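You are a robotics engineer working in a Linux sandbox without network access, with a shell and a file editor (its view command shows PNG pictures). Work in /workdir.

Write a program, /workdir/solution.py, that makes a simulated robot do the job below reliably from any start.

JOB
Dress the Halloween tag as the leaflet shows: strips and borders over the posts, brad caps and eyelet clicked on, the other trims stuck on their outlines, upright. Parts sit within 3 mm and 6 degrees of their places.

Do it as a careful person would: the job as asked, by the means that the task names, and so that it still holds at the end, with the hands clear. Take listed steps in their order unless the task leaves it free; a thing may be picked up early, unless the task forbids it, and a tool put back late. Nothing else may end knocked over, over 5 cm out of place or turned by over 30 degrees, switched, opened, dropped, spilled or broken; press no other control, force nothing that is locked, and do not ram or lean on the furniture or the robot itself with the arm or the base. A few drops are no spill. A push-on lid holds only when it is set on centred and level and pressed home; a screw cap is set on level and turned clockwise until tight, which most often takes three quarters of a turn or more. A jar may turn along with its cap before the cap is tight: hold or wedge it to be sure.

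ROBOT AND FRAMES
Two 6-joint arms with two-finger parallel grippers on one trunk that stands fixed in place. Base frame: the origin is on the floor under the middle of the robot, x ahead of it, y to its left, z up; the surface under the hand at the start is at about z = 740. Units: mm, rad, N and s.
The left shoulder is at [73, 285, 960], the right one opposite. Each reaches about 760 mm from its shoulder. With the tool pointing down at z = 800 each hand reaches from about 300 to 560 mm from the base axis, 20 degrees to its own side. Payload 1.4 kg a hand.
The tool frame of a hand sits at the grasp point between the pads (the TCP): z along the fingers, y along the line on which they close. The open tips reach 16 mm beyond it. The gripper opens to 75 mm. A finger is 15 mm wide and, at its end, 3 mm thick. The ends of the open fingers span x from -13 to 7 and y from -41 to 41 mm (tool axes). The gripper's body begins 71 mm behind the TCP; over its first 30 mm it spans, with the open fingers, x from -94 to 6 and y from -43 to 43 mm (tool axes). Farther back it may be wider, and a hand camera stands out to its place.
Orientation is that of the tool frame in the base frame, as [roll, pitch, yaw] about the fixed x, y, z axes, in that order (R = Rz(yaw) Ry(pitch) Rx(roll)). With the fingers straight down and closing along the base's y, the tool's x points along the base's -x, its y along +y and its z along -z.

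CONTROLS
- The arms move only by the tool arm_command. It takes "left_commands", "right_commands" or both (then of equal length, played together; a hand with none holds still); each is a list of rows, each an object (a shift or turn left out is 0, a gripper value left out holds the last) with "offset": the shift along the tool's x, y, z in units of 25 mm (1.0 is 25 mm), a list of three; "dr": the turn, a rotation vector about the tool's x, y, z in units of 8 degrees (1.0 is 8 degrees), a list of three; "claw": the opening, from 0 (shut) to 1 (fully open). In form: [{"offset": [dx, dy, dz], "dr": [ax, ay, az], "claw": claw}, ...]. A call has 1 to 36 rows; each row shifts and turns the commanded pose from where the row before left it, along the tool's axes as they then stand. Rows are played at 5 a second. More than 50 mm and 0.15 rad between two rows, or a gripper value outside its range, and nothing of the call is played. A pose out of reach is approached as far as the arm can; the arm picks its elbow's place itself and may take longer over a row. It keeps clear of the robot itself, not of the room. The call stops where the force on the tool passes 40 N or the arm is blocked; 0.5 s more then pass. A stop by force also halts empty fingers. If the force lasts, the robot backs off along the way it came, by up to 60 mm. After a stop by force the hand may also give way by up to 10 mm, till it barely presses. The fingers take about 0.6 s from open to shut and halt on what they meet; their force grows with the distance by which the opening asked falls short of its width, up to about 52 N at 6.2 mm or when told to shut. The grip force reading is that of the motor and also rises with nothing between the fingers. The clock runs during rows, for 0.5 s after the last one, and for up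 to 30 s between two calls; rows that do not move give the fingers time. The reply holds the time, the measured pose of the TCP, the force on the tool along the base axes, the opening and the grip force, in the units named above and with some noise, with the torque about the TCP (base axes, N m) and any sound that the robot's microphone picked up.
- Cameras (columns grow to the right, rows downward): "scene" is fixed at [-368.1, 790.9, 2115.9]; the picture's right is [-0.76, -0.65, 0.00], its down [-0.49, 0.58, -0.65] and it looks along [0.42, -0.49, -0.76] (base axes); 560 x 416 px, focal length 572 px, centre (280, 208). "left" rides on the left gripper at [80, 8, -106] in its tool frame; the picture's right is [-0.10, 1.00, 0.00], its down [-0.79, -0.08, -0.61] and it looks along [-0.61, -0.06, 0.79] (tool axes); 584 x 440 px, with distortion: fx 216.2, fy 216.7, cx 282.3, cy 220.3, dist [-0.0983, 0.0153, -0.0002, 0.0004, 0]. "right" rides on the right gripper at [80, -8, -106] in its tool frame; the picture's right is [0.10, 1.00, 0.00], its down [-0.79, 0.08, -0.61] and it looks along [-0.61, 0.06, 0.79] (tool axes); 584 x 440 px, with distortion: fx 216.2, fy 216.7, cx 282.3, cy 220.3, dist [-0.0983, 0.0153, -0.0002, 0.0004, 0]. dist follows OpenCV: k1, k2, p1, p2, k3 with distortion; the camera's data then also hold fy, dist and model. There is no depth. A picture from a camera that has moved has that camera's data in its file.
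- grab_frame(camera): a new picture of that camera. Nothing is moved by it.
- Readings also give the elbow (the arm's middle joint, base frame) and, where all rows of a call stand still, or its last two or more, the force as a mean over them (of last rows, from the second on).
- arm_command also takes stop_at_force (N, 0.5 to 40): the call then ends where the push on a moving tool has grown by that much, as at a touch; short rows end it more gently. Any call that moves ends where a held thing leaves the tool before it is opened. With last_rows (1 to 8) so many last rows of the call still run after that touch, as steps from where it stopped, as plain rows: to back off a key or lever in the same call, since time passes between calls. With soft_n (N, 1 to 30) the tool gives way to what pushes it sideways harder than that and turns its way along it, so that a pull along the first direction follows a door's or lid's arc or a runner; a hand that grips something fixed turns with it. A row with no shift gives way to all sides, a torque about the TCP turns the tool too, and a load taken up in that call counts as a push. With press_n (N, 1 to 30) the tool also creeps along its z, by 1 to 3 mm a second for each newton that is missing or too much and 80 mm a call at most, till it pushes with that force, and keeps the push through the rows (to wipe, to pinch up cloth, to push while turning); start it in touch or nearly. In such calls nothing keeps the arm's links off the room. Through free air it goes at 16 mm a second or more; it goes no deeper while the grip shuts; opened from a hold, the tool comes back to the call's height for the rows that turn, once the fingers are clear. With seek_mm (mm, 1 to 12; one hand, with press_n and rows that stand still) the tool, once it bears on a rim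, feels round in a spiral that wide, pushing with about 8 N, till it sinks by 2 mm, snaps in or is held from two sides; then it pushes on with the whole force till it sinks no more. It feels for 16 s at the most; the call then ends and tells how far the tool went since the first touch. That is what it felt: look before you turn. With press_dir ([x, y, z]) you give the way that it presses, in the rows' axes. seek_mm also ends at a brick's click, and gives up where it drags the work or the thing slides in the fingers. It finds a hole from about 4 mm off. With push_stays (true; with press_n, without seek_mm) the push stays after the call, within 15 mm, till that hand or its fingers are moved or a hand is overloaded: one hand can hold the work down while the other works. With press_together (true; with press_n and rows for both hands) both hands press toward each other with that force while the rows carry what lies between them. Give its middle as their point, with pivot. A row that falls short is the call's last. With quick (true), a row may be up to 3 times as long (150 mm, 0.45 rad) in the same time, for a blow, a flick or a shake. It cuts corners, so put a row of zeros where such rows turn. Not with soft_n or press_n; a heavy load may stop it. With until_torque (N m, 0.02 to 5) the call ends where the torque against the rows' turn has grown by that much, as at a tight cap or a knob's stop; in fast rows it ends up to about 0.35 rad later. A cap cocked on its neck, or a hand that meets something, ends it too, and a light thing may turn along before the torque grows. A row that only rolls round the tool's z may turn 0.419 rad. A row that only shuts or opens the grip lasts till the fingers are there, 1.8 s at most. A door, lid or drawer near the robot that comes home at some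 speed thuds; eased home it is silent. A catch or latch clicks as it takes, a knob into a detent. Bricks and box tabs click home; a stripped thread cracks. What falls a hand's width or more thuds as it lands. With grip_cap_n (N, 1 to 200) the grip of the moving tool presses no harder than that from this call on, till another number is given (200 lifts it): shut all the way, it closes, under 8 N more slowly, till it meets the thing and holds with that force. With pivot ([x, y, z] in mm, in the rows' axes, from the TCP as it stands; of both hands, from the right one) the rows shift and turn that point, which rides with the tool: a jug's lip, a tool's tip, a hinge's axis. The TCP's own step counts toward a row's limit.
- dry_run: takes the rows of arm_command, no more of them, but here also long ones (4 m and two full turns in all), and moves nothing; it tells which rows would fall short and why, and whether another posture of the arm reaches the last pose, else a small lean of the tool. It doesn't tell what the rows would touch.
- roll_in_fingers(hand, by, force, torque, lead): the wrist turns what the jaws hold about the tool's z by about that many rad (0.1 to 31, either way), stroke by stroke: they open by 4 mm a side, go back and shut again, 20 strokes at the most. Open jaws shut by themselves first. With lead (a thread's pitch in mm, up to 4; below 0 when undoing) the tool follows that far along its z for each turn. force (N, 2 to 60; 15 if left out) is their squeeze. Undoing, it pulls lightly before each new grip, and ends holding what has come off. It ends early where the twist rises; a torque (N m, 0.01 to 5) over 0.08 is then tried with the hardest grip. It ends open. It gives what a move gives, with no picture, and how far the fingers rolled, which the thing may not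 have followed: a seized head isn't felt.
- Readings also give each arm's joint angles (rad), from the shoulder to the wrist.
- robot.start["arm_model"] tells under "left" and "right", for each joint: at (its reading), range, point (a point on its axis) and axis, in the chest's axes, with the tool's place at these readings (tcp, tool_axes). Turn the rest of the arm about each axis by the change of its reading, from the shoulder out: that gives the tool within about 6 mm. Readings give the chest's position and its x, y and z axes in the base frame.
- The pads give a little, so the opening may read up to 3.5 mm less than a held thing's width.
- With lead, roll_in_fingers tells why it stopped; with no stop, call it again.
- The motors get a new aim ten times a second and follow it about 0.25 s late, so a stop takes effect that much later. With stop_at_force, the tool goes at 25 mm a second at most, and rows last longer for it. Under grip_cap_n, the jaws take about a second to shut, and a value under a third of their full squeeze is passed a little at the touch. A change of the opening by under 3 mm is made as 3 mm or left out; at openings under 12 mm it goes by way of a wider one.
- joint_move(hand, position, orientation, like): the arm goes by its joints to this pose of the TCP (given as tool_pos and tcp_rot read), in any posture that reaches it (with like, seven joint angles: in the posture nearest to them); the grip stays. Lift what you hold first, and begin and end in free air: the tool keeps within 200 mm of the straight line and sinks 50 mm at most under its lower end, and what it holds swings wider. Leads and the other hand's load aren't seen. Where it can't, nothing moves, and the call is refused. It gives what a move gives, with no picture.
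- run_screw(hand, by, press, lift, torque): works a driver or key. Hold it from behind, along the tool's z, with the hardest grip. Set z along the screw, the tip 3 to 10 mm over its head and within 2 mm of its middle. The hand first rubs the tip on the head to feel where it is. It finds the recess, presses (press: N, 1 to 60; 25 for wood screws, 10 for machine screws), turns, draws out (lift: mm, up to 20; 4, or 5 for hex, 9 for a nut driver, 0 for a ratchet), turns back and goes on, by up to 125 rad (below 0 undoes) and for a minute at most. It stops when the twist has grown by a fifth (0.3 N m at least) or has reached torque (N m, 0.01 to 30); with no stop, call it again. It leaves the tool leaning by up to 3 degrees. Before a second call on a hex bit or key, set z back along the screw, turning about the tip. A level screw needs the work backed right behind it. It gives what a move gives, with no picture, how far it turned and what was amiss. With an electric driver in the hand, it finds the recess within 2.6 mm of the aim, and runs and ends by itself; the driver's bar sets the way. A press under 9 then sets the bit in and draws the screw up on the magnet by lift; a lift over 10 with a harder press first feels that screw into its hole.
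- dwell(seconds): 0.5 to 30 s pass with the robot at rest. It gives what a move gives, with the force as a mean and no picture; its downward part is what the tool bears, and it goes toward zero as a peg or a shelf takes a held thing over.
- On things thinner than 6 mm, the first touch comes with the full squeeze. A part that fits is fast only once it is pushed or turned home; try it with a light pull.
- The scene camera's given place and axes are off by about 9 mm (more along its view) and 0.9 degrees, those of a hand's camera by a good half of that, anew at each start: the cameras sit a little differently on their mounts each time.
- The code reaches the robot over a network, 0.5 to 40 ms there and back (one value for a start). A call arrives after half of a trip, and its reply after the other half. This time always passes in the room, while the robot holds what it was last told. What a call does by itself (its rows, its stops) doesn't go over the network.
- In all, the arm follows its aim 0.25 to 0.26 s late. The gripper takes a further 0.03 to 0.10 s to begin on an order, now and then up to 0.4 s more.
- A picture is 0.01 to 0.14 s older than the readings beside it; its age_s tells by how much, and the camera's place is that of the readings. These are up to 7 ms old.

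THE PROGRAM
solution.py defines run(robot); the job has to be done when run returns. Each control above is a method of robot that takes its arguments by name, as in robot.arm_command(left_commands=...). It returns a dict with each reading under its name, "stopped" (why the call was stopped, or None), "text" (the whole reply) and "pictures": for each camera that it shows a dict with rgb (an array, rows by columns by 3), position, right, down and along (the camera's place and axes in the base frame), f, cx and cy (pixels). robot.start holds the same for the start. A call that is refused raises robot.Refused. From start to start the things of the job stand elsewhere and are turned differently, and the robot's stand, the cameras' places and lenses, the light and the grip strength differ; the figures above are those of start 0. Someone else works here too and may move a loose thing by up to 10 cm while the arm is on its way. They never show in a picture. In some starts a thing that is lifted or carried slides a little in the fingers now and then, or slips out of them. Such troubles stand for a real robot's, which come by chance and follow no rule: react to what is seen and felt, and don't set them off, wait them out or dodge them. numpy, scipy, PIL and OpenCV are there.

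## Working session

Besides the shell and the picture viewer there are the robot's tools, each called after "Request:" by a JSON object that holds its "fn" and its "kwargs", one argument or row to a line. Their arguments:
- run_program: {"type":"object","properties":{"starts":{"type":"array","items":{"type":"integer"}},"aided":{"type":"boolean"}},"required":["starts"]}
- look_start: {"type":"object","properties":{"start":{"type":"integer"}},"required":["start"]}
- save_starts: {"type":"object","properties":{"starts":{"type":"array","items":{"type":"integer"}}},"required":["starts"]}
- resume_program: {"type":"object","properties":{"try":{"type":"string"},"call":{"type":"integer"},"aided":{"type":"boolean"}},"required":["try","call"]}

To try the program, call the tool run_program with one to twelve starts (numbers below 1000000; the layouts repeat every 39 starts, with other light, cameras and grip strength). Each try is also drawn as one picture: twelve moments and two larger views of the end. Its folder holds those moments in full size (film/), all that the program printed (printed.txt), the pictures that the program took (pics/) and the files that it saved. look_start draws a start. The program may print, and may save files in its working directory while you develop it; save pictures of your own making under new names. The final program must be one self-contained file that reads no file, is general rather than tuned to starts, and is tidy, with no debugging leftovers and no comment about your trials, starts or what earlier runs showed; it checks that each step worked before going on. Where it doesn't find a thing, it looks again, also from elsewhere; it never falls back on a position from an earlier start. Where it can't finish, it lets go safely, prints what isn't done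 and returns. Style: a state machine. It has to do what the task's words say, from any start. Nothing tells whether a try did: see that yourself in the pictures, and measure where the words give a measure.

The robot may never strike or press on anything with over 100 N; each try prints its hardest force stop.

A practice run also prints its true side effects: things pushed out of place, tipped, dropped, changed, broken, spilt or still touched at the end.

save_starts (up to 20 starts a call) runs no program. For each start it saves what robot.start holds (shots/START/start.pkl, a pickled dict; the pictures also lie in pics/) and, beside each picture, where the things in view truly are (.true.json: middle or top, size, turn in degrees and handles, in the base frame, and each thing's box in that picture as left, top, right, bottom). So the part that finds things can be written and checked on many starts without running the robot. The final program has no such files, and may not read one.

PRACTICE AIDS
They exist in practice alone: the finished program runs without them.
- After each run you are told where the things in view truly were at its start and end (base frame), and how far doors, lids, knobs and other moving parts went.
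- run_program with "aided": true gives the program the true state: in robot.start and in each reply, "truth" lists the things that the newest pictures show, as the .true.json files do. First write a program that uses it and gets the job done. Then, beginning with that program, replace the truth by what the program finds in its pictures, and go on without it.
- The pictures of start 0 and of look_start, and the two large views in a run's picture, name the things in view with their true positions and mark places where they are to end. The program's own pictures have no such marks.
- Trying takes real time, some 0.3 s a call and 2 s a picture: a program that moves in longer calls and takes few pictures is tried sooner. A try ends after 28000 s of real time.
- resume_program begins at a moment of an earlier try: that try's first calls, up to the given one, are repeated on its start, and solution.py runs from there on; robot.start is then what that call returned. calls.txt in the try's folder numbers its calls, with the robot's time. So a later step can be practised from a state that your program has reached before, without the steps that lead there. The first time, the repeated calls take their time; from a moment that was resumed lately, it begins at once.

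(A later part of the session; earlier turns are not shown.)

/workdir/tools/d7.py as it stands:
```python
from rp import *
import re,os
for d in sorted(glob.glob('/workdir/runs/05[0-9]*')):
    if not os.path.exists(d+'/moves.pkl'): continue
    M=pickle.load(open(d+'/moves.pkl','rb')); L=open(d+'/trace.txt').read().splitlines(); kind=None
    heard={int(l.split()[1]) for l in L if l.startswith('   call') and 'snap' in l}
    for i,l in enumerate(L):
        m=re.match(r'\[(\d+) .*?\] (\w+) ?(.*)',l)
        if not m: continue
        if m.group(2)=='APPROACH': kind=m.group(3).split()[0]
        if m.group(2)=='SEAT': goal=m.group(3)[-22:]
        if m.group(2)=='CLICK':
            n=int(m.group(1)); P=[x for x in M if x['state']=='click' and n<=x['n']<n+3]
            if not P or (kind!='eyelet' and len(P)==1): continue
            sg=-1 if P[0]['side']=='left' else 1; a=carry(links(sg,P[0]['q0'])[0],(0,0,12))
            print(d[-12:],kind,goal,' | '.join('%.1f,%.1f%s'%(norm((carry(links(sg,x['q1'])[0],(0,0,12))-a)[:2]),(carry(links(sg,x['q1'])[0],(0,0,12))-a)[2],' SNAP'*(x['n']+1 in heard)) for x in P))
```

```bash
cd /workdir && sed -i 's/05\[0-9\]\*/051*/' tools/d7.py && (cd tools && python d7.py | cut -c1-150); for s in 625 630 633 643; do echo == $s; awk '/APPROACH eyelet/{f=1} f' runs/051_start$s/trace.txt | grep "APPROACH\|!!\|SEAT\|CLICK\|call \|confirm" | cut -c1-150; done
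```

```text
051_start624 eyelet   1.9] 45/51/0 open 25 1.3,-3.4 SNAP
051_start625 eyelet  0.3] 45/48/-1 open 25 1.3,-2.3 | 1.3,-2.4 | 2.1,-4.0
051_start625 eyelet   0.9] 15/48/0 open 29 2.6,-3.2
051_start625 eyelet   0.8] 75/50/0 open 25 1.1,-2.9 | 0.9,-4.8
051_start630 eyelet   0.3] 45/49/0 open 25 0.2,-2.3 | 0.7,-3.4
051_start630 eyelet  1.2] -45/48/0 open 25 0.8,-1.1 | 0.4,-1.1 | 0.4,-3.1
051_start630 eyelet -0.1] -90/49/0 open 25 1.4,-3.7 | 0.7,-3.0 | 1.9,-5.5
051_start630 eyelet 1.8] -15/47/-1 open 29 0.7,-4.3
051_start631 eyelet 0.1] -45/49/-1 open 29 1.1,-3.1 SNAP
051_start633 eyelet -0. ] 45/51/-1 open 29 0.7,-0.1 | 3.7,-6.7
051_start633 eyelet   0.7] 15/48/1 open 29 2.7,-3.9
051_start633 eyelet   1.9] 60/51/0 open 22 1.9,1.4 | 0.9,-5.4
051_start633 eyelet  -0.1] 15/48/0 open 29 3.5,-4.9
051_start633 eyelet   1. ] 60/52/0 open 25 1.6,-2.9 SNAP
051_start639 eyelet  -0.1] 45/49/0 open 25 0.5,-4.1 SNAP
051_start643 eyelet   0.4] 45/50/0 open 25 1.4,-2.3 | 1.0,-2.5 | 1.3,-2.6
051_start643 eyelet 0.1] -45/50/-1 open 25 0.9,-2.6 SNAP
051_start654 eyelet   0.2] 45/51/1 open 25 1.3,-3.3 SNAP
051_start658 eyelet   0.8] 45/49/0 open 25 2.2,-3.5 SNAP
051_start660 eyelet  -0. ] 45/50/0 open 25 1.4,-3.3 SNAP
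051_start662 eyelet  0.6] -45/49/0 open 25 1.2,-3.3 SNAP
== 625
[574 t736 r1485 c29] APPROACH eyelet left at [-158.6  -20.5   12.1] -45/8/0 gap 32 cost 12.7 to NONE [-153.5  -68.     4.3]
     confirm True eyelet [-156.9  -17.9    4.3] lean 92 yaw -45 
[600 t773 r1534 c30] APPROACH eyelet right at [-141.1  -74.2   14.7] -30/-33/0 gap 32 cost 10.7 to CLICK [104.   0.   0.]
     confirm True eyelet [-153.2  -67.3    4.3] lean 92 yaw -30 
[620 t806 r1575 c31] SEAT goal [104.6   0.6   0.3] 45/48/-1 open 25
[626 t813 r1587 c31] CLICK 
   call 629 [] stopped in row 11 (right hand): the arm was blocked (hand on something outside); the commanded pose is now the measured one
!! Setback in click: the eyelet has not clicked, and might topple if it were let go
[645 t848 r1664 c32] APPROACH eyelet right at [  71.2 -151.7   14.7] -90/-33/0 gap 32 cost 10.3 to CLICK [104.   0.   0.]
     confirm True eyelet [  71.4 -136.9    4.3] lean 92 yaw -91 
[667 t878 r1703 c33] SEAT goal [104.9   0.2   0.9] 15/48/0 open 29
[679 t891 r1722 c33] CLICK 
!! Setback in click: the eyelet has not clicked, and might topple if it were let go
[695 t917 r1766 c35] APPROACH eyelet right at [  69.  -139.9   12.3] -90/0/0 gap 32 cost 13.3 to NONE [  70.  -136.     4.3]
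     confirm True eyelet [  68.5 -135.9    4.3] lean 92 yaw -90 
[721 t949 r1815 c36] APPROACH eyelet right at [  69.3 -138.1   12.3] -93/0/0 gap 32 cost 12.9 to NONE [  70.  -136.     4.3]
     confirm True eyelet [  68.6 -134.6    4.2] lean 92 yaw -92 
[747 t979 r1886 c37] APPROACH eyelet right at [  70.7 -150.1   14.7] -89/-33/0 gap 32 cost 11.1 to CLICK [104.   0.   0.]
     confirm True eyelet [  70.9 -135.8    4.2] lean 92 yaw -89 
[766 t1008 r1942 c37] SEAT goal [104.2   0.8   0.8] 75/50/0 open 25
[780 t1021 r1974 c38] CLICK 
   call 782 [] stopped in row 11 (right hand): the arm was blocked (hand on something outside); the commanded pose is now the measured one
!! Setback in click: the eyelet has not clicked, and might topple if it were let go
[797 t1051 r2046 c40] APPROACH eyelet right at [  68.7 -140.4   12.3] -90/0/0 gap 32 cost 13.2 to NONE [  70.  -136.     4.3]
     confirm True eyelet [  69.  -137.3    4.2] lean 92 yaw -90 
[823 t1083 r2098 c41] APPROACH eyelet right at [  69.1 -137.2   12.3] -92/0/0 gap 32 cost 12.8 to NONE [  70.  -136.     4.3]
     confirm True eyelet [  69.3 -134.8    4.2] lean 92 yaw -91 
[845 t1110 r2146 c43] APPROACH eyelet right at [  68.9 -137.8   12.3] -91/0/0 gap 32 cost 12.7 to NONE [  70.  -136.     4.3]
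     confirm True eyelet [  68.8 -133.5    4.3] lean 92 yaw -90 
!! DEV skip eyelet
!! The tag is dressed.
== 630
[528 t673 r1461 c21] APPROACH eyelet right at [-150.7 -406.6    4.3] 85/0/0 gap 32 cost 12.8 to NONE [-113.5  -98.     4.3]
     confirm True eyelet [-148.4 -409.    -3.7] lean 92 yaw 87 
   call 545 [] stopped in row 22 (right hand): the held thing left the tool; the commanded pose is now the measured one
!! Setback in carry: stopped in row 22 (right hand): the held thing left the tool; the commanded pose is now the measured one
[551 t706 r1501 c23] APPROACH eyelet right at [-138.  -307.6   12.3] 50/0/0 gap 32 cost 12.9 to NONE [-22.  -96.5   4.3]
     confirm True eyelet [-138.6 -309.     4.3] lean 92 yaw 51 
[572 t738 r1540 c24] APPROACH eyelet right at [ -15.6 -109.6   14.7] -59/-33/0 gap 32 cost 10.5 to CLICK [104.   0.   0.]
     confirm True eyelet [-22.9 -97.3   4.2] lean 92 yaw -59 
[591 t764 r1575 c24] SEAT goal [104.6   0.6   0.3] 45/49/0 open 25
[602 t775 r1594 c24] CLICK 
   call 604 [] stopped in row 11 (right hand): the arm was blocked (hand on something outside); the commanded pose is now the measured one
!! Setback in click: the eyelet has not clicked, and might topple if it were let go
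[617 t803 r1648 c26] APPROACH eyelet right at [  71.  -146.5   12.2] 91/8/0 gap 32 cost 12.9 to NONE [ -96.  -100.     4.3]
     confirm True eyelet [  70.4 -139.7    4.2] lean 92 yaw -88 
[645 t846 r1696 c28] APPROACH eyelet right at [-102.5  -95.6   12.1] -2/8/0 gap 32 cost 11.9 to NONE [ -96.  -100.     4.3]
     confirm True eyelet [-95.5 -95.2   4.2] lean 92 yaw 180 
[665 t870 r1731 c29] APPROACH eyelet left at [-112.2 -106.5   13.2] -180/-33/0 gap 32 cost 10.2 to CLICK [104.   0.   0.]
     confirm True eyelet [ -97.5 -106.1    4.2] lean 92 yaw -180 
[692 t914 r1803 c30] SEAT goal [104.6  -0.6   1.2] -45/48/0 open 25
[703 t924 r1841 c30] CLICK 
   call 706 [] stopped in row 11 (left hand): the arm was blocked (hand on something outside); the commanded pose is now the measured one
!! Setback in click: the eyelet has not clicked, and might topple if it were let go
[719 t955 r1920 c31] APPROACH eyelet left at [-21.7 140.7  14.7] 60/-33/0 gap 32 cost 10.2 to CLICK [104.   0.   0.]
     confirm True eyelet [-28.8 127.8   4.2] lean 92 yaw 61 
[741 t987 r1972 c32] SEAT goal [104.   -0.8  -0.1] -90/49/0 open 25
[749 t995 r1993 c32] CLICK 
   call 752 [] stopped in row 10 (left hand): the arm was blocked (hand on something outside); the commanded pose is now the measured one
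!! Setback in click: the eyelet has not clicked, and might topple if it were let go
[769 t1029 r2077 c33] APPROACH eyelet left at [-24.5 143.4  14.7] 61/-33/0 gap 32 cost 10.3 to CLICK [104.   0.   0.]
     confirm True eyelet [-31.9 130.    4.2] lean 92 yaw 61 
[788 t1056 r2120 c34] SEAT goal [104.9  -0.2   1.8] -15/47/-1 open 29
[795 t1062 r2137 c34] CLICK 
   call 796 [] stopped in row 8 (left hand): the force on the tool passed its limit at 40 N (the readings are from after the stop); the commanded pose
!! Setback in click: the eyelet has not clicked, and might topple if it were let go
[811 t1087 r2188 c37] APPROACH eyelet left at [-29.7 136.1  11.3] -118/0/0 gap 32 cost 13.5 to NONE [-96.  100.    4.3]
     confirm True eyelet [-33.3 130.5   4.2] lean 92 yaw 60 
!! DEV skip eyelet
!! The tag is dressed.
== 633
[750 t1010 r3188 c51] APPROACH eyelet right at [-164.3    1.4   11.3] 90/0/0 gap 32 cost 12.0 to NONE [-146.5   68.     4.3]
     confirm True eyelet [-161.8    7.7    4.2] lean 92 yaw -90 
[775 t1044 r3254 c52] APPROACH eyelet right at [-158.4   73.7   13.2] 152/-33/0 gap 32 cost 9.7 to CLICK [104.   0.   0.]
     confirm True eyelet [-145.5   65.6    4.2] lean 92 yaw 152 
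[796 t1080 r3315 c53] SEAT goal [104.4   0.4  -0. ] 45/51/-1 open 29
[806 t1091 r3340 c53] CLICK 
   call 808 [] stopped in row 12 (right hand): the arm was blocked (hand on something outside); the commanded pose is now the measured one
!! Setback in click: the eyelet has not clicked, and might topple if it were let go
[824 t1123 r3419 c54] APPROACH eyelet right at [  19.  -113.9   14.7] -90/-33/0 gap 32 cost 10.4 to CLICK [104.   0.   0.]
     confirm True eyelet [ 19.1 -98.9   4.3] lean 92 yaw -89 
[846 t1153 r3466 c55] SEAT goal [104.9   0.2   0.7] 15/48/1 open 29
[856 t1164 r3488 c55] CLICK 
!! Setback in click: the eyelet has not clicked, and might topple if it were let go
[869 t1187 r3556 c56] APPROACH eyelet right at [  23.7 -112.6   14.7] -89/-33/0 gap 32 cost 12.7 to CLICK [104.   0.   0.]
     confirm True eyelet [ 23.4 -97.6   4.3] lean 92 yaw -89 
[891 t1220 r3603 c57] SEAT goal [104.3   0.5   1.9] 60/51/0 open 22
[905 t1233 r3642 c57] CLICK 
   call 907 [] stopped in row 10 (right hand): the arm was blocked (hand on something outside); the commanded pose is now the measured one
!! Setback in click: the eyelet has not clicked, and might topple if it were let go
[921 t1263 r3715 c58] APPROACH eyelet right at [  19.2 -113.8   14.7] -91/-33/0 gap 32 cost 12.8 to CLICK [104.   0.   0.]
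     confirm True eyelet [ 19.5 -98.8   4.3] lean 92 yaw -91 
[942 t1292 r3755 c59] SEAT goal [104.9   0.2  -0.1] 15/48/0 open 29
[954 t1304 r3774 c59] CLICK 
!! Setback in click: the eyelet has not clicked, and might topple if it were let go
[967 t1328 r3820 c60] APPROACH eyelet right at [  18.3 -111.9   14.8] -93/-33/0 gap 32 cost 14.4 to CLICK [104.   0.   0.]
     confirm True eyelet [ 18.7 -97.    4.3] lean 92 yaw -92 
[988 t1360 r3859 c61] SEAT goal [104.3   0.5   1. ] 60/52/0 open 25
[998 t1370 r3879 c61] CLICK 
   call 999 ['heard: snap'] None
!! The tag is dressed.
== 643
[572 t720 r1722 c22] APPROACH eyelet right at [ 140.9 -284.1   12.1] -18/8/0 gap 32 cost 12.7 to NONE [  48.  -196.5    4.3]
     confirm True eyelet [ 145.  -287.5    4.2] lean 92 yaw 161 
[594 t754 r1784 c23] APPROACH eyelet right at [  55.8 -207.7   14.7] -61/-33/0 gap 32 cost 10.4 to CLICK [104.   0.   0.]
     confirm True eyelet [  47.4 -194.8    4.2] lean 92 yaw -58 
[618 t792 r1861 c23] SEAT goal [104.6   0.6   0.4] 45/50/0 open 25
[627 t802 r1880 c24] CLICK 
!! Setback in click: the eyelet has not clicked, and might topple if it were let go
[641 t831 r1959 c25] APPROACH eyelet right at [ -19.  -136.    14.7] -29/-33/0 gap 32 cost 10.1 to CLICK [104.   0.   0.]
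     confirm True eyelet [ -31.9 -128.8    4.3] lean 92 yaw -29 
[659 t857 r1999 c25] SEAT goal [104.6  -0.6   0.1] -45/50/-1 open 25
[664 t863 r2014 c25] CLICK 
   call 665 ['heard: snap'] None
!! The tag is dressed.
```

```bash
cd /workdir && for s in 625 630 633 643; do echo == $s; awk '/APPROACH eyelet/{f=1} f' runs/051_start$s/trace.txt | grep -v "steer\|SLOW" | awk '{a[NR]=$0} /\] CLICK/{print a[NR-3]; print a[NR-2]; print a[NR-1]; c=9} c>0{c--; if($0 !~ /Setback|call |RECOVER/) print} /\] CARRY/{c=0}' | cut -c1-125; done
```

```text
== 625
     fit eyelet 0.36/0.09/12 moved [-0.1 -0.1 -0.5] -> [104.7  -0.2   2.6] lean 10.0 yaw 45.1
     fit eyelet 0.34/0.16/12 moved [ 0.2 -0.4 -0.7] -> [105.   -0.5   2.4] lean 11.8 yaw 45.1
     hold False [ 5.5  0.1 16.7] anchors [104.2  -0.7  -1.3] gap 16.4 
[626 t813 r1587 c31] CLICK 
   look #632 r tag=0.82/49 d[ 0.1 -0.4 -0.8] tool [97.9 -6.3 39.6] 45/49/-1
     fit eyelet 0.17/0.11/8 moved [0.1 0.5 3.2] -> [104.5   0.5  27.8] lean 8.6 yaw 45.0
     fit eyelet 0.17/0.11/8 moved [0.  0.5 3.1] -> [104.4   0.5  27.7] lean 7.6 yaw 45.1
     hold False [ 5.5  0.1 16.7] anchors [104.   -0.5  20.1] gap 16.4 
[632 t827 r1636 c32] CARRY 
     fit eyelet 0.31/0.29/9 moved [ 0.1 -0.4  0.1] -> [103.3  -0.6   1.6] lean 12.3 yaw 14.7
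     fit eyelet 0.50/0.50/16 moved [ 0.2 -1.1 -0.1] -> [103.3  -1.3   1.4] lean 12.7 yaw 14.7
     hold True [ 7.5 -1.1 16.7] anchors [102.3  -1.5  -3. ] gap 16.4 
[679 t891 r1722 c33] CLICK 
   look #682 r tag=None tool [93.3 -3.1 38. ] 15/47/0
     fit eyelet 0.33/0.36/14 moved [0.1 0.5 1. ] -> [100.6  -1.9  22.2] lean 12.2 yaw 15.1
     fit eyelet 0.37/0.34/15 moved [0.5 0.  2.8] -> [101.   -2.4  24. ] lean 14.1 yaw 14.6
     hold False [ 7.5 -1.1 16.7] anchors [99.5 -2.6 16.8] gap 16.4 
[682 t897 r1737 c33] CARRY 
     fit eyelet 0.33/0.22/13 moved [0.1 0.  0.5] -> [104.2  -0.2   3.5] lean 10.5 yaw 74.7
     fit eyelet 0.40/0.23/19 moved [0.2 0.1 0.8] -> [104.3  -0.2   3.9] lean 3.9 yaw 74.7
     hold False [ 6.8  0.1 17.7] anchors [103.9  -1.   -1.3] gap 16.4 
[780 t1021 r1974 c38] CLICK 
   look #785 r tag=0.82/70 d[-0.3  0.4 -0.3] tool [102.2  -9.4  43.2] 75/51/-1
     fit eyelet 0.46/0.37/17 moved [0.  0.3 2.4] -> [104.9  -0.1  29.1] lean 11.8 yaw 74.6
     fit eyelet 0.42/0.37/17 moved [0.1 0.2 2.2] -> [105.   -0.2  28.9] lean 12.7 yaw 74.5
     hold True [ 4.7  0.1 16.4] anchors [104.7  -1.   24.7] gap 16.4 
[785 t1030 r2008 c38] CARRY 
== 630
     fit eyelet 0.28/0.10/8 moved [-0.  -0.  -0.3] -> [104.4  -0.8   2.3] lean 10.3 yaw 45.0
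     fit eyelet 0.31/0.10/9 moved [ 0.  -0.1 -0.5] -> [104.5  -0.8   2.1] lean 11.5 yaw 45.0
     hold False [ 5.7  0.1 16.6] anchors [103.9  -1.4  -1.8] gap 16.3 
[602 t775 r1594 c24] CLICK 
   look #607 r tag=0.87/59 d[ 0.3 -0.3 -0.3] tool [98.1 -6.3 39.3] 45/49/0
     fit eyelet 0.40/0.39/18 moved [ 0.4 -0.   1.4] -> [104.8  -0.   25.6] lean 3.8 yaw 45.0
     fit eyelet 0.33/0.39/15 moved [0.2 0.2 1.7] -> [104.6   0.2  25.8] lean 5.1 yaw 45.0
     hold False [ 5.7  0.1 16.6] anchors [104.   -0.5  19.7] gap 16.3 
[607 t785 r1624 c25] CARRY 
     fit eyelet 0.23/0.09/7 moved [-0.   0.  -0.2] -> [104.2   1.1   2.4] lean 10.2 yaw -44.9
     fit eyelet 0.26/0.11/8 moved [-0.2 -0.  -0.2] -> [104.1   1.    2.3] lean 10.1 yaw -44.9
     hold False [ 5.7 -0.  15. ] anchors [103.7   1.6  -1.8] gap 16.3 
[703 t924 r1841 c30] CLICK 
   look #709 l tag=0.81/47 d[ 0.1 -0.4 -0. ] tool [100.5   5.3  40. ] -46/49/0
     fit eyelet 0.28/0.30/13 moved [0.2 0.  1.2] -> [106.2  -0.2  27.1] lean 0.8 yaw -45.3
     fit eyelet 0.21/0.18/10 moved [-0.2 -0.  -0.5] -> [105.8  -0.2  25.4] lean 10.1 yaw -45.5
     hold False [ 5.7 -0.  15. ] anchors [105.5   0.3  21.4] gap 16.3 
[709 t938 r1893 c31] CARRY 
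     fit eyelet 0.38/0.29/18 moved [ 0.1  0.  -0.1] -> [104.1  -0.6   2.9] lean 10.0 yaw -89.9
     fit eyelet 0.38/0.37/19 moved [-0.2  0.   0.4] -> [103.9  -0.6   3.4] lean 6.0 yaw -90.0
     hold False [ 6.6 -0.  17.7] anchors [104.1   0.2  -1.5] gap 16.3 
[749 t995 r1993 c32] CLICK 
   look #755 l tag=0.87/80 d[-0.9 -0.6 -0.3] tool [101.8   8.3  40.5] -90/49/0
     fit eyelet 0.19/0.22/9 moved [-0.3 -0.2  1.5] -> [101.5  -0.9  25.4] lean 10.6 yaw -90.3
     fit eyelet 0.23/0.21/9 moved [-0.3 -0.3  3.4] -> [101.4  -1.   27.3] lean 9.3 yaw -90.2
     hold False [ 6.6 -0.  17.7] anchors [101.8   0.1  19.5] gap 16.3 
[755 t1006 r2036 c33] CARRY 
     fit eyelet 0.21/0.08/6 moved [-0. -0. -0.] -> [102.8  -0.4   3.1] lean 12.3 yaw -15.0
     fit eyelet 0.26/0.09/8 moved [-0.4 -0.4 -0. ] -> [102.5  -0.8   3.1] lean 11.6 yaw -15.0
     hold False [ 6.2 -0.2 17.2] anchors [101.9  -0.1  -1.2] gap 16.3 
[795 t1062 r2137 c34] CLICK 
   look #799 l tag=None tool [92.9  4.  37.3] -15/46/0
     fit eyelet 0.14/0.21/6 moved [ 0.4 -0.5  2.7] -> [100.9   1.3  23.6] lean 19.2 yaw -14.6
     fit eyelet 0.22/0.28/10 moved [ 0.8 -0.   4. ] -> [101.3   1.7  24.9] lean 12.5 yaw -14.9
     hold False [ 6.2 -0.2 17.2] anchors [99.5  2.  16.5] gap 16.3 
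[799 t1067 r2153 c35] CARRY 
== 633
     fit eyelet 0.28/0.18/8 moved [-0.  -0.1 -0.5] -> [104.5   1.2   2.7] lean 6.7 yaw 44.9
     fit eyelet 0.30/0.24/9 moved [-0.  -0.1 -0.7] -> [104.5   1.2   2.4] lean 8.7 yaw 44.9
     hold False [ 8.5  0.2 16.8] anchors [104.2   0.9  -1.3] gap 16.7 
[806 t1091 r3340 c53] CLICK 
   look #811 r tag=0.84/71 d[ 0.1  1.1 -1.3] tool [98.1 -5.6 41.6] 45/51/-1
     fit eyelet 0.19/0.28/9 moved [ 0.5 -0.2  2.1] -> [104.3  -0.2  26.5] lean 11.2 yaw 44.8
     fit eyelet 0.28/0.34/13 moved [0.7 0.3 3.8] -> [104.4   0.2  28.3] lean 3.5 yaw 44.9
     hold False [ 8.5  0.2 16.8] anchors [103.3  -0.4  20. ] gap 16.3 
[811 t1101 r3380 c54] CARRY 
     fit eyelet 0.57/0.40/17 moved [ 0.1 -0.2  0.1] -> [103.5  -1.4   1.9] lean 12.2 yaw 14.9
     fit eyelet 0.50/0.40/15 moved [ 0.6 -0.3  0.1] -> [104.   -1.4   1.9] lean 10.8 yaw 14.9
     hold True [ 6.9 -0.5 17.3] anchors [102.6  -1.6  -2.5] gap 16.3 
[856 t1164 r3488 c55] CLICK 
   look #859 r tag=0.88/44 d[ 0.3 -0.3 -0.3] tool [91.6 -4.2 34.8] 15/47/0
     fit eyelet 0.46/0.52/22 moved [0.4 0.6 3.2] -> [99.7 -2.  21.1] lean 13.0 yaw 14.4
     fit eyelet 0.49/0.52/23 moved [-0.   0.4  3.3] -> [99.2 -2.2 21.2] lean 12.8 yaw 15.0
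     hold True [ 4.2 -0.  15.4] anchors [98.7 -2.4 16.8] gap 16.7 
[859 t1170 r3513 c56] CARRY 
     fit eyelet 0.10/0.28/2 moved [ 0.2 -0.1  0.1] -> [103.9  -2.8   3.3] lean 7.6 yaw 59.6
     fit eyelet 0.18/0.26/4 moved [0.6 0.2 0.6] -> [104.2  -2.4   3.8] lean 8.8 yaw 59.6
     hold False [ 6.3 -0.1 16.5] anchors [103.4  -3.2  -1.3] gap 16.3 
[905 t1233 r3642 c57] CLICK 
   look #910 r tag=0.91/64 d[-0.6  0.7 -1. ] tool [99.9 -8.5 40.6] 60/50/-1
     fit eyelet 0.40/0.44/19 moved [0.3 0.2 2.3] -> [104.7  -1.1  27.4] lean 1.0 yaw 59.2
     fit eyelet 0.38/0.45/14 moved [0.  0.2 1.9] -> [104.4  -1.1  27.1] lean 9.6 yaw 59.7
     hold False [ 6.3 -0.1 16.5] anchors [104.2  -1.8  20.7] gap 16.3 
[910 t1243 r3679 c58] CARRY 
     fit eyelet 0.57/0.59/16 moved [-0.1  0.2  0.1] -> [105.3   0.5   2.3] lean 11.6 yaw 14.9
     fit eyelet 0.57/0.59/16 moved [-0.1  0.1  0.1] -> [105.3   0.4   2.3] lean 11.2 yaw 14.9
     hold True [ 8.2  0.2 17. ] anchors [104.4   0.3  -2.1] gap 16.3 
[954 t1304 r3774 c59] CLICK 
   look #957 r tag=0.96/45 d[ 0.  -0.2  0.3] tool [94.2 -2.6 36.6] 15/47/0
     fit eyelet 0.56/0.68/27 moved [ 0.7 -0.1  3.6] -> [101.4  -0.9  22.6] lean 11.0 yaw 16.2
     fit eyelet 0.57/0.71/27 moved [0.6 0.2 3.6] -> [101.3  -0.7  22.6] lean 10.1 yaw 14.8
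     hold True [ 5.1 -0.1 15. ] anchors [100.7  -1.3  18.2] gap 16.3 
[957 t1311 r3793 c60] CARRY 
     fit eyelet 0.27/0.56/4 moved [ 0.3 -0.1  0.1] -> [103.9   0.4   2.4] lean 7.1 yaw 59.9
     fit eyelet 0.33/0.63/5 moved [ 0.8  0.2 -0.1] -> [104.4   0.7   2.1] lean 7.8 yaw 59.9
     hold False [ 8.4 -0.  17.2] anchors [103.3   0.   -2.3] gap 16.3 
[998 t1370 r3879 c61] CLICK 
[999 t1374 r3892 c61] RELEASE 
[1002 t1378 r3899 c61] CHOOSE 
[1002 t1378 r3899 c61] INSPECT 
   look #1005 r tag=0.85/72 d[ 0.3 -0.6 -0.3] tool [-87.5 -29.5  53.3] 36/4/0
     fit cat picture 0.64/0.60/68 moved [ 0.3 -0.2 -0.1] -> [32.5 -1.5 -0.1] lean 0.5 yaw -0.7
     fault cat picture 0.53 
     fit poison label 1.00/1.00/79 moved [ 0.1 -0.   0. ] -> [-20.3  20.3  -0. ] lean 0.2 yaw -0.4
== 643
     fit eyelet 0.27/0.10/8 moved [-0.  -0.  -0.3] -> [103.8   0.1   2.9] lean 10.2 yaw 45.1
     fit eyelet 0.24/0.10/7 moved [ 0.  -0.  -0.3] -> [103.8   0.1   2.9] lean 11.4 yaw 45.1
     hold False [ 6.2  0.  16.1] anchors [103.2  -0.5  -1.2] gap 16.5 
[627 t802 r1880 c24] CLICK 
   look #632 r tag=0.85/53 d[-0.5  0.2 -0.6] tool [97.4 -7.  35.9] 45/50/0
     fit eyelet 0.26/0.33/10 moved [ 0.4 -0.1  1.4] -> [103.7  -1.1  22.2] lean 13.2 yaw 43.7
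     fit eyelet 0.20/0.24/9 moved [1.  0.1 1.7] -> [104.3  -0.9  22.6] lean 8.5 yaw 45.0
     hold False [ 6.2  0.  16.1] anchors [102.8  -1.6  16.4] gap 16.5 
[632 t815 r1932 c24] CARRY 
     fit eyelet 0.28/0.10/8 moved [0.  0.  0.1] -> [104.6  -1.2   3.1] lean 9.7 yaw -44.8
     fit eyelet 0.30/0.16/9 moved [0.  0.1 0. ] -> [104.6  -1.2   3.1] lean 8.8 yaw -44.8
     hold False [ 6.1 -0.2 16.3] anchors [104.   -0.7  -1.4] gap 16.5 
[664 t863 r2014 c25] CLICK 
[665 t866 r2026 c25] RELEASE 
[668 t870 r2038 c25] CHOOSE 
[668 t870 r2038 c25] INSPECT 
   look #671 r tag=0.89/85 d[0.1 0.2 0.1] tool [-68.4 -22.1  58.1] 45/-10/0
     fit cat picture 0.77/0.71/24 moved [ 0.7 -1.  -0. ] -> [34.  -0.6  0.1] lean 0.2 yaw -1.3
     fault cat picture 0.4 
     fit bat 0.00/0.00/0 moved [0. 0. 0.] -> [ 48.4 -10.1   5. ] lean 1.1 yaw -0.2
```

```bash
cd /workdir && echo == 625; awk '/APPROACH bat/{f=1} /APPROACH poison/{f=0} f' runs/051_start625/trace.txt | grep -v "steer\|SLOW" | cut -c1-150 | tail -48;  echo == 633; awk '/APPROACH bat/{f=1} /APPROACH poison/{f=0} f' runs/051_start633/trace.txt | grep -v "steer\|SLOW" | cut -c1-150
```

```text
== 625
     fit bat 0.96/0.94/69 moved [ 0.5 -1.4  0. ] -> [-123.4  228.4    3.1] lean 1.0 yaw -0.0
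[332 t429 r678 c18] GRIP 
   look #336 l tag=0.77/157 d[1.1 0.4 0.7] tool [-123.3  228.2   45.5] 0/28/0
     fit bat 0.94/0.94/63 moved [-1.5  0.1 -0.6] -> [-121.1  228.1   26.6] lean 2.5 yaw 0.1
     hold True [ 7.1  0.1 17.6] anchors [-108.9  228.1   26.1 -121.2  240.4   26.6] gap 34.3 
[336 t434 r686 c19] CARRY 
   look #339 l tag=0.76/110 d[ 0.7  0.6 -0.1] tool [46.8 -8.4 47.9] 0/31/0
     fit bat 0.88/0.87/59 moved [-0.  -0.  -0.1] -> [49.8 -8.4 29.1] lean 0.1 yaw 0.1
     hold True [ 7.1  0.1 17.6] anchors [62.  -8.4 29.1 49.7  3.8 29.1] gap 34.3 
[339 t439 r696 c19] LAY goal [48.7 -9.6  5.2] 0/31/0 open 46
   look #343 l tag=0.80/128 d[ 0.1  0.5 -0. ] tool [45.9 -9.2 24.8] 0/31/0
     fit bat 0.67/0.68/45 moved [ 0.  -0.2  0. ] -> [49.  -9.5  6.1] lean 0.1 yaw 0.0
     fit bat 0.66/0.57/44 moved [0.3 0.1 0.5] -> [49.3 -9.2  6.5] lean 1.6 yaw -0.0
     hold True [ 7.1 -0.1 17.6] anchors [61.2 -9.5  6.1 48.9  2.8  6.1] gap 34.3 
[344 t444 r706 c19] RELEASE 
   look #346 l tag=0.74/118 d[-0.3 -0.4 -0.3] tool [46.  -9.1 24.3] 0/31/0
     fit bat 0.53/0.45/38 moved [1.  0.2 0. ] -> [49.7 -9.4  5.3] lean 0.1 yaw 1.0
     fault bat 0.34 
[347 t448 r788 c19] PRESS 
   look #348 l tag=0.76/115 d[-0.3 -0.4 -0.8] tool [44.7 -8.3 41.8] 0/31/0
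     fit bat 0.51/0.45/37 moved [0.5 0.2 0. ] -> [50.2 -9.3  5.3] lean 0.1 yaw 0.1
     fault bat 0.52 
[354 t457 r891 c19] CHECK 
   look #357 l tag=0.87/277 d[-1.3 -1.1 -0.1] tool [ 2.8 26.1 49.6] -35/20/0
     fit bat 0.39/0.35/28 moved [-1.8  1.6 -0.1] -> [48.4 -7.7  5.2] lean 0.2 yaw 1.4
     fault bat None 
   look #360 l tag=0.84/245 d[1.2 1.5 0.9] tool [-6.7  1.5 51.8] -5/20/0
     fit bat 0.50/0.48/36 moved [ 0.3 -2.5  0. ] -> [ 50.5 -11.8   5.3] lean 0.1 yaw -1.0
     fault bat 0.95 
!! The bat is not right; taking it again.
[360 t462 r898 c19] CHOOSE 
[360 t462 r898 c19] APPROACH bat right at [ 49.4 -11.8  23.7] -1/22/0 gap 49 cost 4.6 to GLUE [48.7 -9.6  5.2]
   look #365 r tag=0.81/133 d[ 0.2 -0.3  0.1] tool [ 49.8 -11.3  46.5] -1/22/0
     confirm True bat [ 131.  -117.4   -1.9] lean 31 yaw -171 
[365 t472 r911 c20] CHOOSE 
!! No bat is in reach; looking again.
   look #368 r tag=0.74/185 d[-0.7  0.8 -0.3] tool [  99.6 -169.2   47.7] 47/20/0
     confirm True bat [ 39.8 -77.   -1.8] lean 33 yaw -87 
[368 t478 r918 c21] CHOOSE 
[368 t478 r918 c22] APPROACH bat right at [ 40.1 -73.   16. ] 92/15/1 gap 49 cost 14.1 to NONE [  20. -100.   -5.]
   look #371 r tag=0.77/139 d[-0. -0. -0.] tool [ 40.3 -74.5  38.9] 92/15/1
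     confirm True bat [-53.4 -68.    2.2] lean 42 yaw -101 
[371 t482 r924 c23] APPROACH bat left at [-53.5 -55.7  17.2] -96/49/6 gap 38 cost 14.1 to NONE [-100.  100.   -5.]
   look #376 l tag=0.81/184 d[0.2 0.9 0.3] tool [-55.7 -59.4  43.9] -96/22/5
     confirm False bat [-53.4 -68.    2.2] lean 42 yaw -101 
!! The bat is not where it was.
[376 t497 r939 c23] CHOOSE 
!! DEV skip bat
== 633
[413 t587 r1118 c35] APPROACH bat left at [-129.3  230.    20.6] 0/44/0 gap 49 cost 8.1 to GLUE [ 48.3 -10.7   5. ]
   look #418 l tag=0.66/141 d[ 0.2 -0.3  0.6] tool [-123.3  230.2   46. ] 0/22/0
     confirm True bat [-123.   229.3    3.1] lean 0 yaw -0 
[418 t595 r1127 c35] REACH 
   look #421 l tag=0.50/53 d[ 0.4 -0.7  1.1] tool [-129.8  229.4   42.6] 0/44/0
     fit bat 0.99/0.98/71 moved [-0.1 -0.5 -0. ] -> [-123.2  228.8    3.1] lean 0.6 yaw -0.0
   look #426 l tag=0.71/41 d[ 0.3 -0.2  0.6] tool [-129.3  228.5   20.5] 0/43/0
     fit bat 1.00/1.00/72 moved [-0.9  0.5 -0.2] -> [-124.1  229.3    2.9] lean 0.6 yaw -0.1
[427 t604 r1138 c36] GRIP 
   call 428 [] stopped in row 3 (left hand): the held thing left the tool; the commanded pose is now the measured one
!! Setback in grip: stopped in row 3 (left hand): the held thing left the tool; the commanded pose is now the measured one
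[428 t606 r1141 c36] RECOVER 
[431 t610 r1143 c36] CHOOSE 
[431 t610 r1143 c36] APPROACH bat left at [-128.4  228.8   20.7] 0/44/0 gap 49 cost 9.7 to GLUE [ 48.3 -10.7   5. ]
   look #434 l tag=0.67/150 d[-0.9 -0.7 -0.3] tool [-125.   226.9   45.2] 0/22/0
     confirm True bat [-70.9 212.3  -0.8] lean 28 yaw -11 
[434 t614 r1149 c37] CHOOSE 
!! No bat is in reach; looking again.
   look #437 l tag=0.85/267 d[ 0.6  0.1 -0.4] tool [-87.6 196.1  65.2] 46/-10/0
     confirm True bat [-111.8  221.9    3.4] lean 26 yaw 37 
[437 t620 r1157 c39] CHOOSE 
[437 t620 r1157 c39] APPROACH bat left at [-109.6  223.8   21.5] 37/18/-1 gap 49 cost 7.9 to GLUE [ 48.3 -10.7   5. ]
   look #440 l tag=None tool [-110.8  224.6   44. ] 38/18/-1
     confirm True bat [-117.2  219.4    4.6] lean 21 yaw 28 
[440 t624 r1162 c39] REACH 
   look #443 l tag=0.70/48 d[0.5 0.7 0.4] tool [-117.4  221.6   22.4] 30/23/-6
     fit bat 0.61/0.62/44 moved [-4.6  0.3 -0.3] -> [-121.8  219.7    4.4] lean 21.3 yaw 28.0
[448 t632 r1173 c39] GRIP 
!! Setback in grip: the fingers have not closed on the bat
[449 t636 r1176 c39] RECOVER 
[451 t639 r1178 c39] CHOOSE 
!! DEV skip bat
```

```bash
cd /workdir && echo == 627; awk '/APPROACH purple/{f=1} f' runs/051_start627/trace.txt | grep -v "steer" | cut -c1-135 | head -75; echo == 654; awk '/APPROACH bat/{f=1} /APPROACH poison/{f=0} f' runs/051_start654/trace.txt | grep "APPROACH\|!!\|confirm\|fault\|fit bat" | cut -c1-130
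```

```text
== 627
[603 t789 r1342 c26] APPROACH purple rosette right at [  36.1 -226.5   21.2] 6/22/0 gap 37 cost 5.2 to GLUE [-59.   0.   0.]
   look #608 r tag=0.75/65 d[-0.7 -0.6 -1.3] tool [  31.5 -230.8   42.8] 5/22/0
     confirm True purple rosette [  33.3 -231.     1.6] lean 18 yaw 0 
[608 t799 r1351 c26] REACH 
   look #615 r tag=0.78/53 d[-0.4  0.1 -0.6] tool [  35.5 -230.8   24.2] 0/22/0
     fit purple rosette 0.81/0.80/47 moved [-1.2  0.5 -0.1] -> [  32.1 -230.5    1.5] lean 18.2 yaw 0.3
[620 t812 r1362 c26] GRIP 
   look #624 r tag=0.73/60 d[-0.7 -0.  -1.1] tool [  32.7 -230.9   41.5] 0/22/0
     fit purple rosette 0.67/0.59/33 moved [-0.7 -0.  -0.2] -> [  30.  -230.9   22.5] lean 17.6 yaw 0.3
     fit purple rosette 0.70/0.60/33 moved [-0.3 -0.1 -0.4] -> [  30.4 -231.    22.4] lean 16.3 yaw 0.2
     hold True [ 9.6 -0.  16.6] anchors [  30.  -230.9   22.5] gap 21.4 
[624 t817 r1372 c26] CARRY 
   look #627 r tag=0.73/131 d[1.2 0.2 1.8] tool [-59.1  -3.1  45.3] 60/40/0
     fit purple rosette 0.71/0.69/35 moved [-0.3  0.3  0.3] -> [-57.8   0.1  26.7] lean 0.3 yaw 59.8
     hold True [ 9.3  0.4 16.5] anchors [-57.8   0.1  26.7] gap 21.4 
[627 t822 r1379 c27] LAY goal [-59.    0.    0.7] 60/40/0 open 34
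   look #638 r tag=0.74/114 d[0.1 0.1 0.5] tool [-55.3   1.2  29.3] 60/42/0
     fit purple rosette 0.75/0.70/36 moved [ 0.1 -0.   0.2] -> [-53.5   4.9  11. ] lean 2.2 yaw 60.0
     hold True [ 9.1  0.3 16.3] anchors [-53.5   4.9  11. ] gap 21.4 
[661 t855 r1471 c27] RELEASE 
   look #663 r tag=0.83/86 d[-0.  -0.2 -0.4] tool [-54.8   0.9  28. ] 58/46/0
     fit purple rosette 0.22/0.23/13 moved [3.2 4.2 0.4] -> [-55.8   4.2   0.4] lean 0.2 yaw -0.0
     fault purple rosette None 
[664 t858 r1476 c27] PRESS 
   look #665 r tag=0.75/94 d[-0.3 -0.2 -0.6] tool [-57.   -1.1  41.2] 58/45/0
     fit purple rosette 0.13/0.20/8 moved [-1.2 -0.3 -0. ] -> [-60.2  -0.3  -0. ] lean 0.1 yaw 0.0
     fault purple rosette None 
!! Setback in press: the fingertips have not met the purple rosette
[673 t872 r1501 c27] RECOVER 
[675 t874 r1503 c27] CHOOSE eye(-181,-109,92) gre(-22,-278,0) pur(-59,0,0)
[675 t874 r1503 c27] APPROACH purple rosette left at [-59.1   0.5  18.4] -75/0/0 gap 37 cost 2.7 to GLUE [-59.   0.   0.]
   look #680 l tag=0.91/169 d[-0.2 -0.4  0.5] tool [-59.7   0.4  41.6] -75/0/0
     confirm False purple rosette [-59.   0.   0.] lean 0 yaw 0 
!! The purple rosette is not where it was.
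[680 t887 r1514 c27] CHOOSE eye(-181,-109,92) gre(-22,-278,0)
[680 t887 r1514 c27] SEARCH 
   look #683 l tag=0.86/172 d[ 0.5 -0.  -0.3] tool [-54.8  26.   55.2] -82/-10/0
[683 t889 r1517 c27] CHOOSE eye(-181,-109,92) gre(-22,-278,0) pur(-47,13,26)
[683 t889 r1517 c27] APPROACH purple rosette left at [-44.9   6.7  22.6] -47/1/7 gap 37 cost 4.3 to GLUE [-59.   0.   0.]
   look #686 l tag=0.87/145 d[-1.  -1.1 -0.1] tool [-46.6   5.5  44. ] -48/1/7
     confirm True purple rosette [-48.   13.2   3.9] lean 26 yaw -62 
[686 t892 r1522 c27] REACH 
   look #691 l tag=0.91/118 d[-0.1 -0.4  0.2] tool [-45.7   7.1  23.1] -48/1/7
     fit purple rosette 0.98/0.99/51 moved [0.2 0.1 0. ] -> [-47.8  13.3   3.9] lean 26.0 yaw -45.0
[692 t899 r1529 c28] GRIP 
   SLOW call 695 74 s for 1.6
   look #696 l tag=0.88/158 d[-0.4  0.1 -0.4] tool [-45.8   6.7  42.4] -48/1/6
     fit purple rosette 0.96/0.88/44 moved [ 0.2 -0.4  0.1] -> [-48.2  12.6  22.9] lean 25.9 yaw -45.2
     hold True [ 6.2 -0.1 19.5] anchors [-48.2  12.6  22.9] gap 22.2 
[696 t904 r1670 c28] CARRY 
   SLOW call 698 285 s for 4.8
   look #699 l tag=0.84/130 d[ 0.2 -0.2  0.3] tool [-60.5   2.9  44.4] -45/26/0
     fit purple rosette 1.00/1.00/47 moved [ 0.  0. -0.] -> [-58.5   1.   24.1] lean 0.7 yaw -44.9
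     hold True [ 6.2 -0.1 19.6] anchors [-58.5   1.   24.1] gap 22.2 
[699 t909 r1966 c28] LAY goal [-59.    0.    0.9] -45/26/0 open 34
   SLOW call 700 136 s for 1.8
   SLOW call 701 85 s for 1.4
   SLOW call 702 67 s for 0.9
   look #703 l tag=0.72/88 d[ 0.3  0.7 -0.1] tool [-60.6   2.2  23.2] -45/26/0
     fit purple rosette 0.86/0.92/38 moved [ 0.1 -0.1  0.2] -> [-58.3   0.    3.1] lean 0.3 yaw -45.3
     hold True [ 6.  -0.  19.4] anchors [-58.3   0.    3.1] gap 22.2 
   SLOW call 704 65 s for 1.1
   SLOW call 705 67 s for 0.9
   SLOW call 706 55 s for 0.9
   SLOW call 707 65 s for 1.0
   SLOW call 708 67 s for 0.9
   SLOW call 709 53 s for 0.9
   SLOW call 710 57 s for 0.9
   SLOW call 711 55 s for 1.0
[712 t921 r2780 c28] RELEASE 
   SLOW call 713 54 s for 1.0
   look #714 l tag=0.68/78 d[-0.   0.2 -0.1] tool [-61.5   2.8  21.9] -45/26/0
     fit purple rosette 0.81/0.87/44 moved [-1.1  1.5 -0.1] -> [-60.1   1.5  -0.1] lean 0.5 yaw 0.6
     fault purple rosette 0.62 
   SLOW call 715 47 s for 1.0
== 654
[334 t432 r656 c18] APPROACH bat left at [-125.1  230.    21.4] 0/22/0 gap 49 cost 4.4 to GLUE [48.7 -9.6  5. ]
     confirm True bat [-70.8 214.1  -0.3] lean 30 yaw 10 
!! No bat is in reach; looking again.
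     confirm True bat [-69.8 212.9   6.9] lean 67 yaw 22 
[340 t444 r674 c20] APPROACH bat left at [-56.3 211.8  19.3] 3/-19/9 gap 49 cost 8.1 to GLUE [48.7 -9.6  5. ]
     confirm True bat [-123.4  230.8    6.4] lean 15 yaw 1 
[343 t449 r680 c21] APPROACH bat left at [-123.6  226.1   24.2] 0/19/15 gap 49 cost 4.4 to GLUE [48.7 -9.6  5. ]
     confirm True bat [-122.6  229.5    3.1] lean 0 yaw 0 
     fit bat 0.88/0.84/63 moved [-0.2  0.4 -0. ] -> [-122.8  229.8    3.1] lean 0.5 yaw 0.1
     fit bat 0.89/0.87/64 moved [-0.2 -0.1 -0. ] -> [-123.   229.7    3.1] lean 0.8 yaw -0.1
     fit bat 0.90/0.86/60 moved [ 0.5 -0.1  0.2] -> [-122.4  230.1   26. ] lean 2.3 yaw 0.2
     fit bat 0.70/0.66/47 moved [ 0. -0.  0.] -> [51.1 -9.5 30.5] lean 0.5 yaw 0.2
     fit bat 0.58/0.54/39 moved [ 0.1 -0.2  0.1] -> [ 48.6 -10.4   7. ] lean 0.8 yaw 0.3
     fit bat 0.71/0.65/47 moved [-0.2 -0.4  0.2] -> [ 48.3 -10.6   7.1] lean 5.2 yaw 0.1
     fit bat 0.43/0.44/31 moved [-2.   0.1 -0.1] -> [46.7 -9.5  5. ] lean 0.2 yaw -0.8
     fault bat None 
     fit bat 0.54/0.54/39 moved [-1.1 -0.  -0. ] -> [47.6 -9.6  5. ] lean 0.2 yaw -0.3
     fault bat 0.36 
     fit bat 0.65/0.65/47 moved [-0.3 -0.  -0. ] -> [47.3 -9.6  5. ] lean 0.3 yaw -0.3
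     fault bat 0.45 
```

```bash
cd /workdir && grep -h -B1 "fault bat" runs/051_*/trace.txt runs/047_*/trace.txt | grep -v "^--" | awk '/fit bat/{s=$3} /fault bat/{printf "%s:%s  ", s, $3} END{print ""}' | fold -w 200; for s in 624 625 627 630 631 633 639 643 654 658 660 662; do echo -n "$s: "; grep "SLOW" runs/051_start$s/trace.txt | awk '{t+=$4} END{print NR, t}'; done; grep -n "sure" src/c_vision.py
```

```text
0.62/0.59/45:0.23  0.79/0.78/57:0.27  0.83/0.80/60:0.29  0.00/0.00/0:None  0.65/0.66/47:0.5  0.53/0.45/38:0.34  0.51/0.45/37:0.52  0.39/0.35/28:None  0.50/0.48/36:0.95  0.38/0.34/27:None  0.47/0.45/34
:0.3  0.53/0.51/38:0.32  0.44/0.42/32:None  0.61/0.59/44:0.18  0.62/0.60/45:0.12  0.66/0.67/39:0.26  0.64/0.62/46:0.18  0.64/0.65/46:0.12  0.50/0.45/36:0.05  0.58/0.52/42:0.25  0.63/0.63/37:0.44  0.56
/0.46/40:0.25  0.67/0.62/48:0.25  0.79/0.78/57:0.21  0.78/0.75/56:0.24  0.00/0.00/0:None  0.86/0.84/62:0.27  0.68/0.67/49:0.11  0.81/0.80/58:0.19  0.86/0.85/62:0.2  0.00/0.00/0:None  0.79/0.79/57:0.27
  0.43/0.44/31:None  0.54/0.54/39:0.36  0.65/0.65/47:0.45  0.00/0.00/0:None  0.58/0.55/42:0.44  0.58/0.53/42:0.24  0.69/0.70/50:0.23  0.79/0.75/57:0.26  1.00/1.00/11:None  0.78/0.74/56:0.32  0.58/0.56
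/42:0.3  0.76/0.71/55:0.23  0.79/0.73/57:0.29  0.00/0.00/0:None  0.89/0.87/64:0.3  0.65/0.63/47:0.14  0.81/0.79/58:0.14  0.86/0.84/62:0.18  0.89/0.77/33:0.18  0.68/0.69/49:0.3  0.42/0.42/30:None  0.61
/0.62/44:0.35  0.65/0.64/47:0.41  0.03/0.08/1:None  0.35/0.33/25:None  0.39/0.35/28:None  0.51/0.52/37:0.5  0.58/0.57/42:0.57  0.60/0.60/43:0.51  0.71/0.69/51:0.46  0.56/0.45/40:0.44  0.72/0.69/52:0.8
2  0.54/0.45/39:0.49  0.57/0.54/41:0.74  0.53/0.37/38:0.58  0.54/0.55/39:0.93  0.47/0.41/34:0.33  0.51/0.51/37:0.18  0.58/0.56/42:0.19  0.85/0.83/61:3.89  0.53/0.51/38:0.26  0.58/0.56/42:0.13  0.58/0.
57/42:0.19  0.00/0.00/0:None  0.81/0.79/58:0.09  0.50/0.43/36:0.48  0.50/0.48/36:0.36  0.58/0.57/42:0.3  0.58/0.56/42:0.23  0.88/0.78/43:0.31  0.62/0.63/45:0.09  0.51/0.49/37:0.45  0.86/0.85/62:0.49  
0.89/0.87/64:0.47  0.00/0.00/0:None  0.86/0.84/62:0.45  0.47/0.43/34:0.1  0.78/0.75/56:0.14  0.81/0.78/58:0.16  1.00/1.00/15:0.34  0.83/0.82/60:0.21  0.67/0.64/48:0.31  0.86/0.84/62:0.3  0.89/0.88/64:
0.36  1.00/1.00/15:0.62  0.86/0.84/62:0.43  0.67/0.67/48:0.13  0.81/0.80/58:0.21  0.83/0.83/60:0.21  0.00/0.00/0:None  0.76/0.75/55:0.32  0.46/0.47/33:0.6  0.50/0.39/36:0.26  0.51/0.48/37:0.13  0.56/0
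.54/40:0.18  0.00/0.00/0:None  0.71/0.71/51:0.12  0.62/0.62/45:0.55  0.61/0.59/44:0.14  0.75/0.75/54:0.17  0.81/0.80/58:0.18  0.86/0.85/59:0.18  0.85/0.80/61:0.22  
624: 0 
625: 0 
627: 31 2757
630: 0 
631: 6 447
633: 15 1224
639: 1 87
643: 0 
654: 1 92
658: 0 
660: 2 145
662: 0 
26:    def sure(self):
128:    def measure(self, rows, pose, reach):
174:            offset, rate, contrast, usable = self.measure(rows, pose, reach)
```

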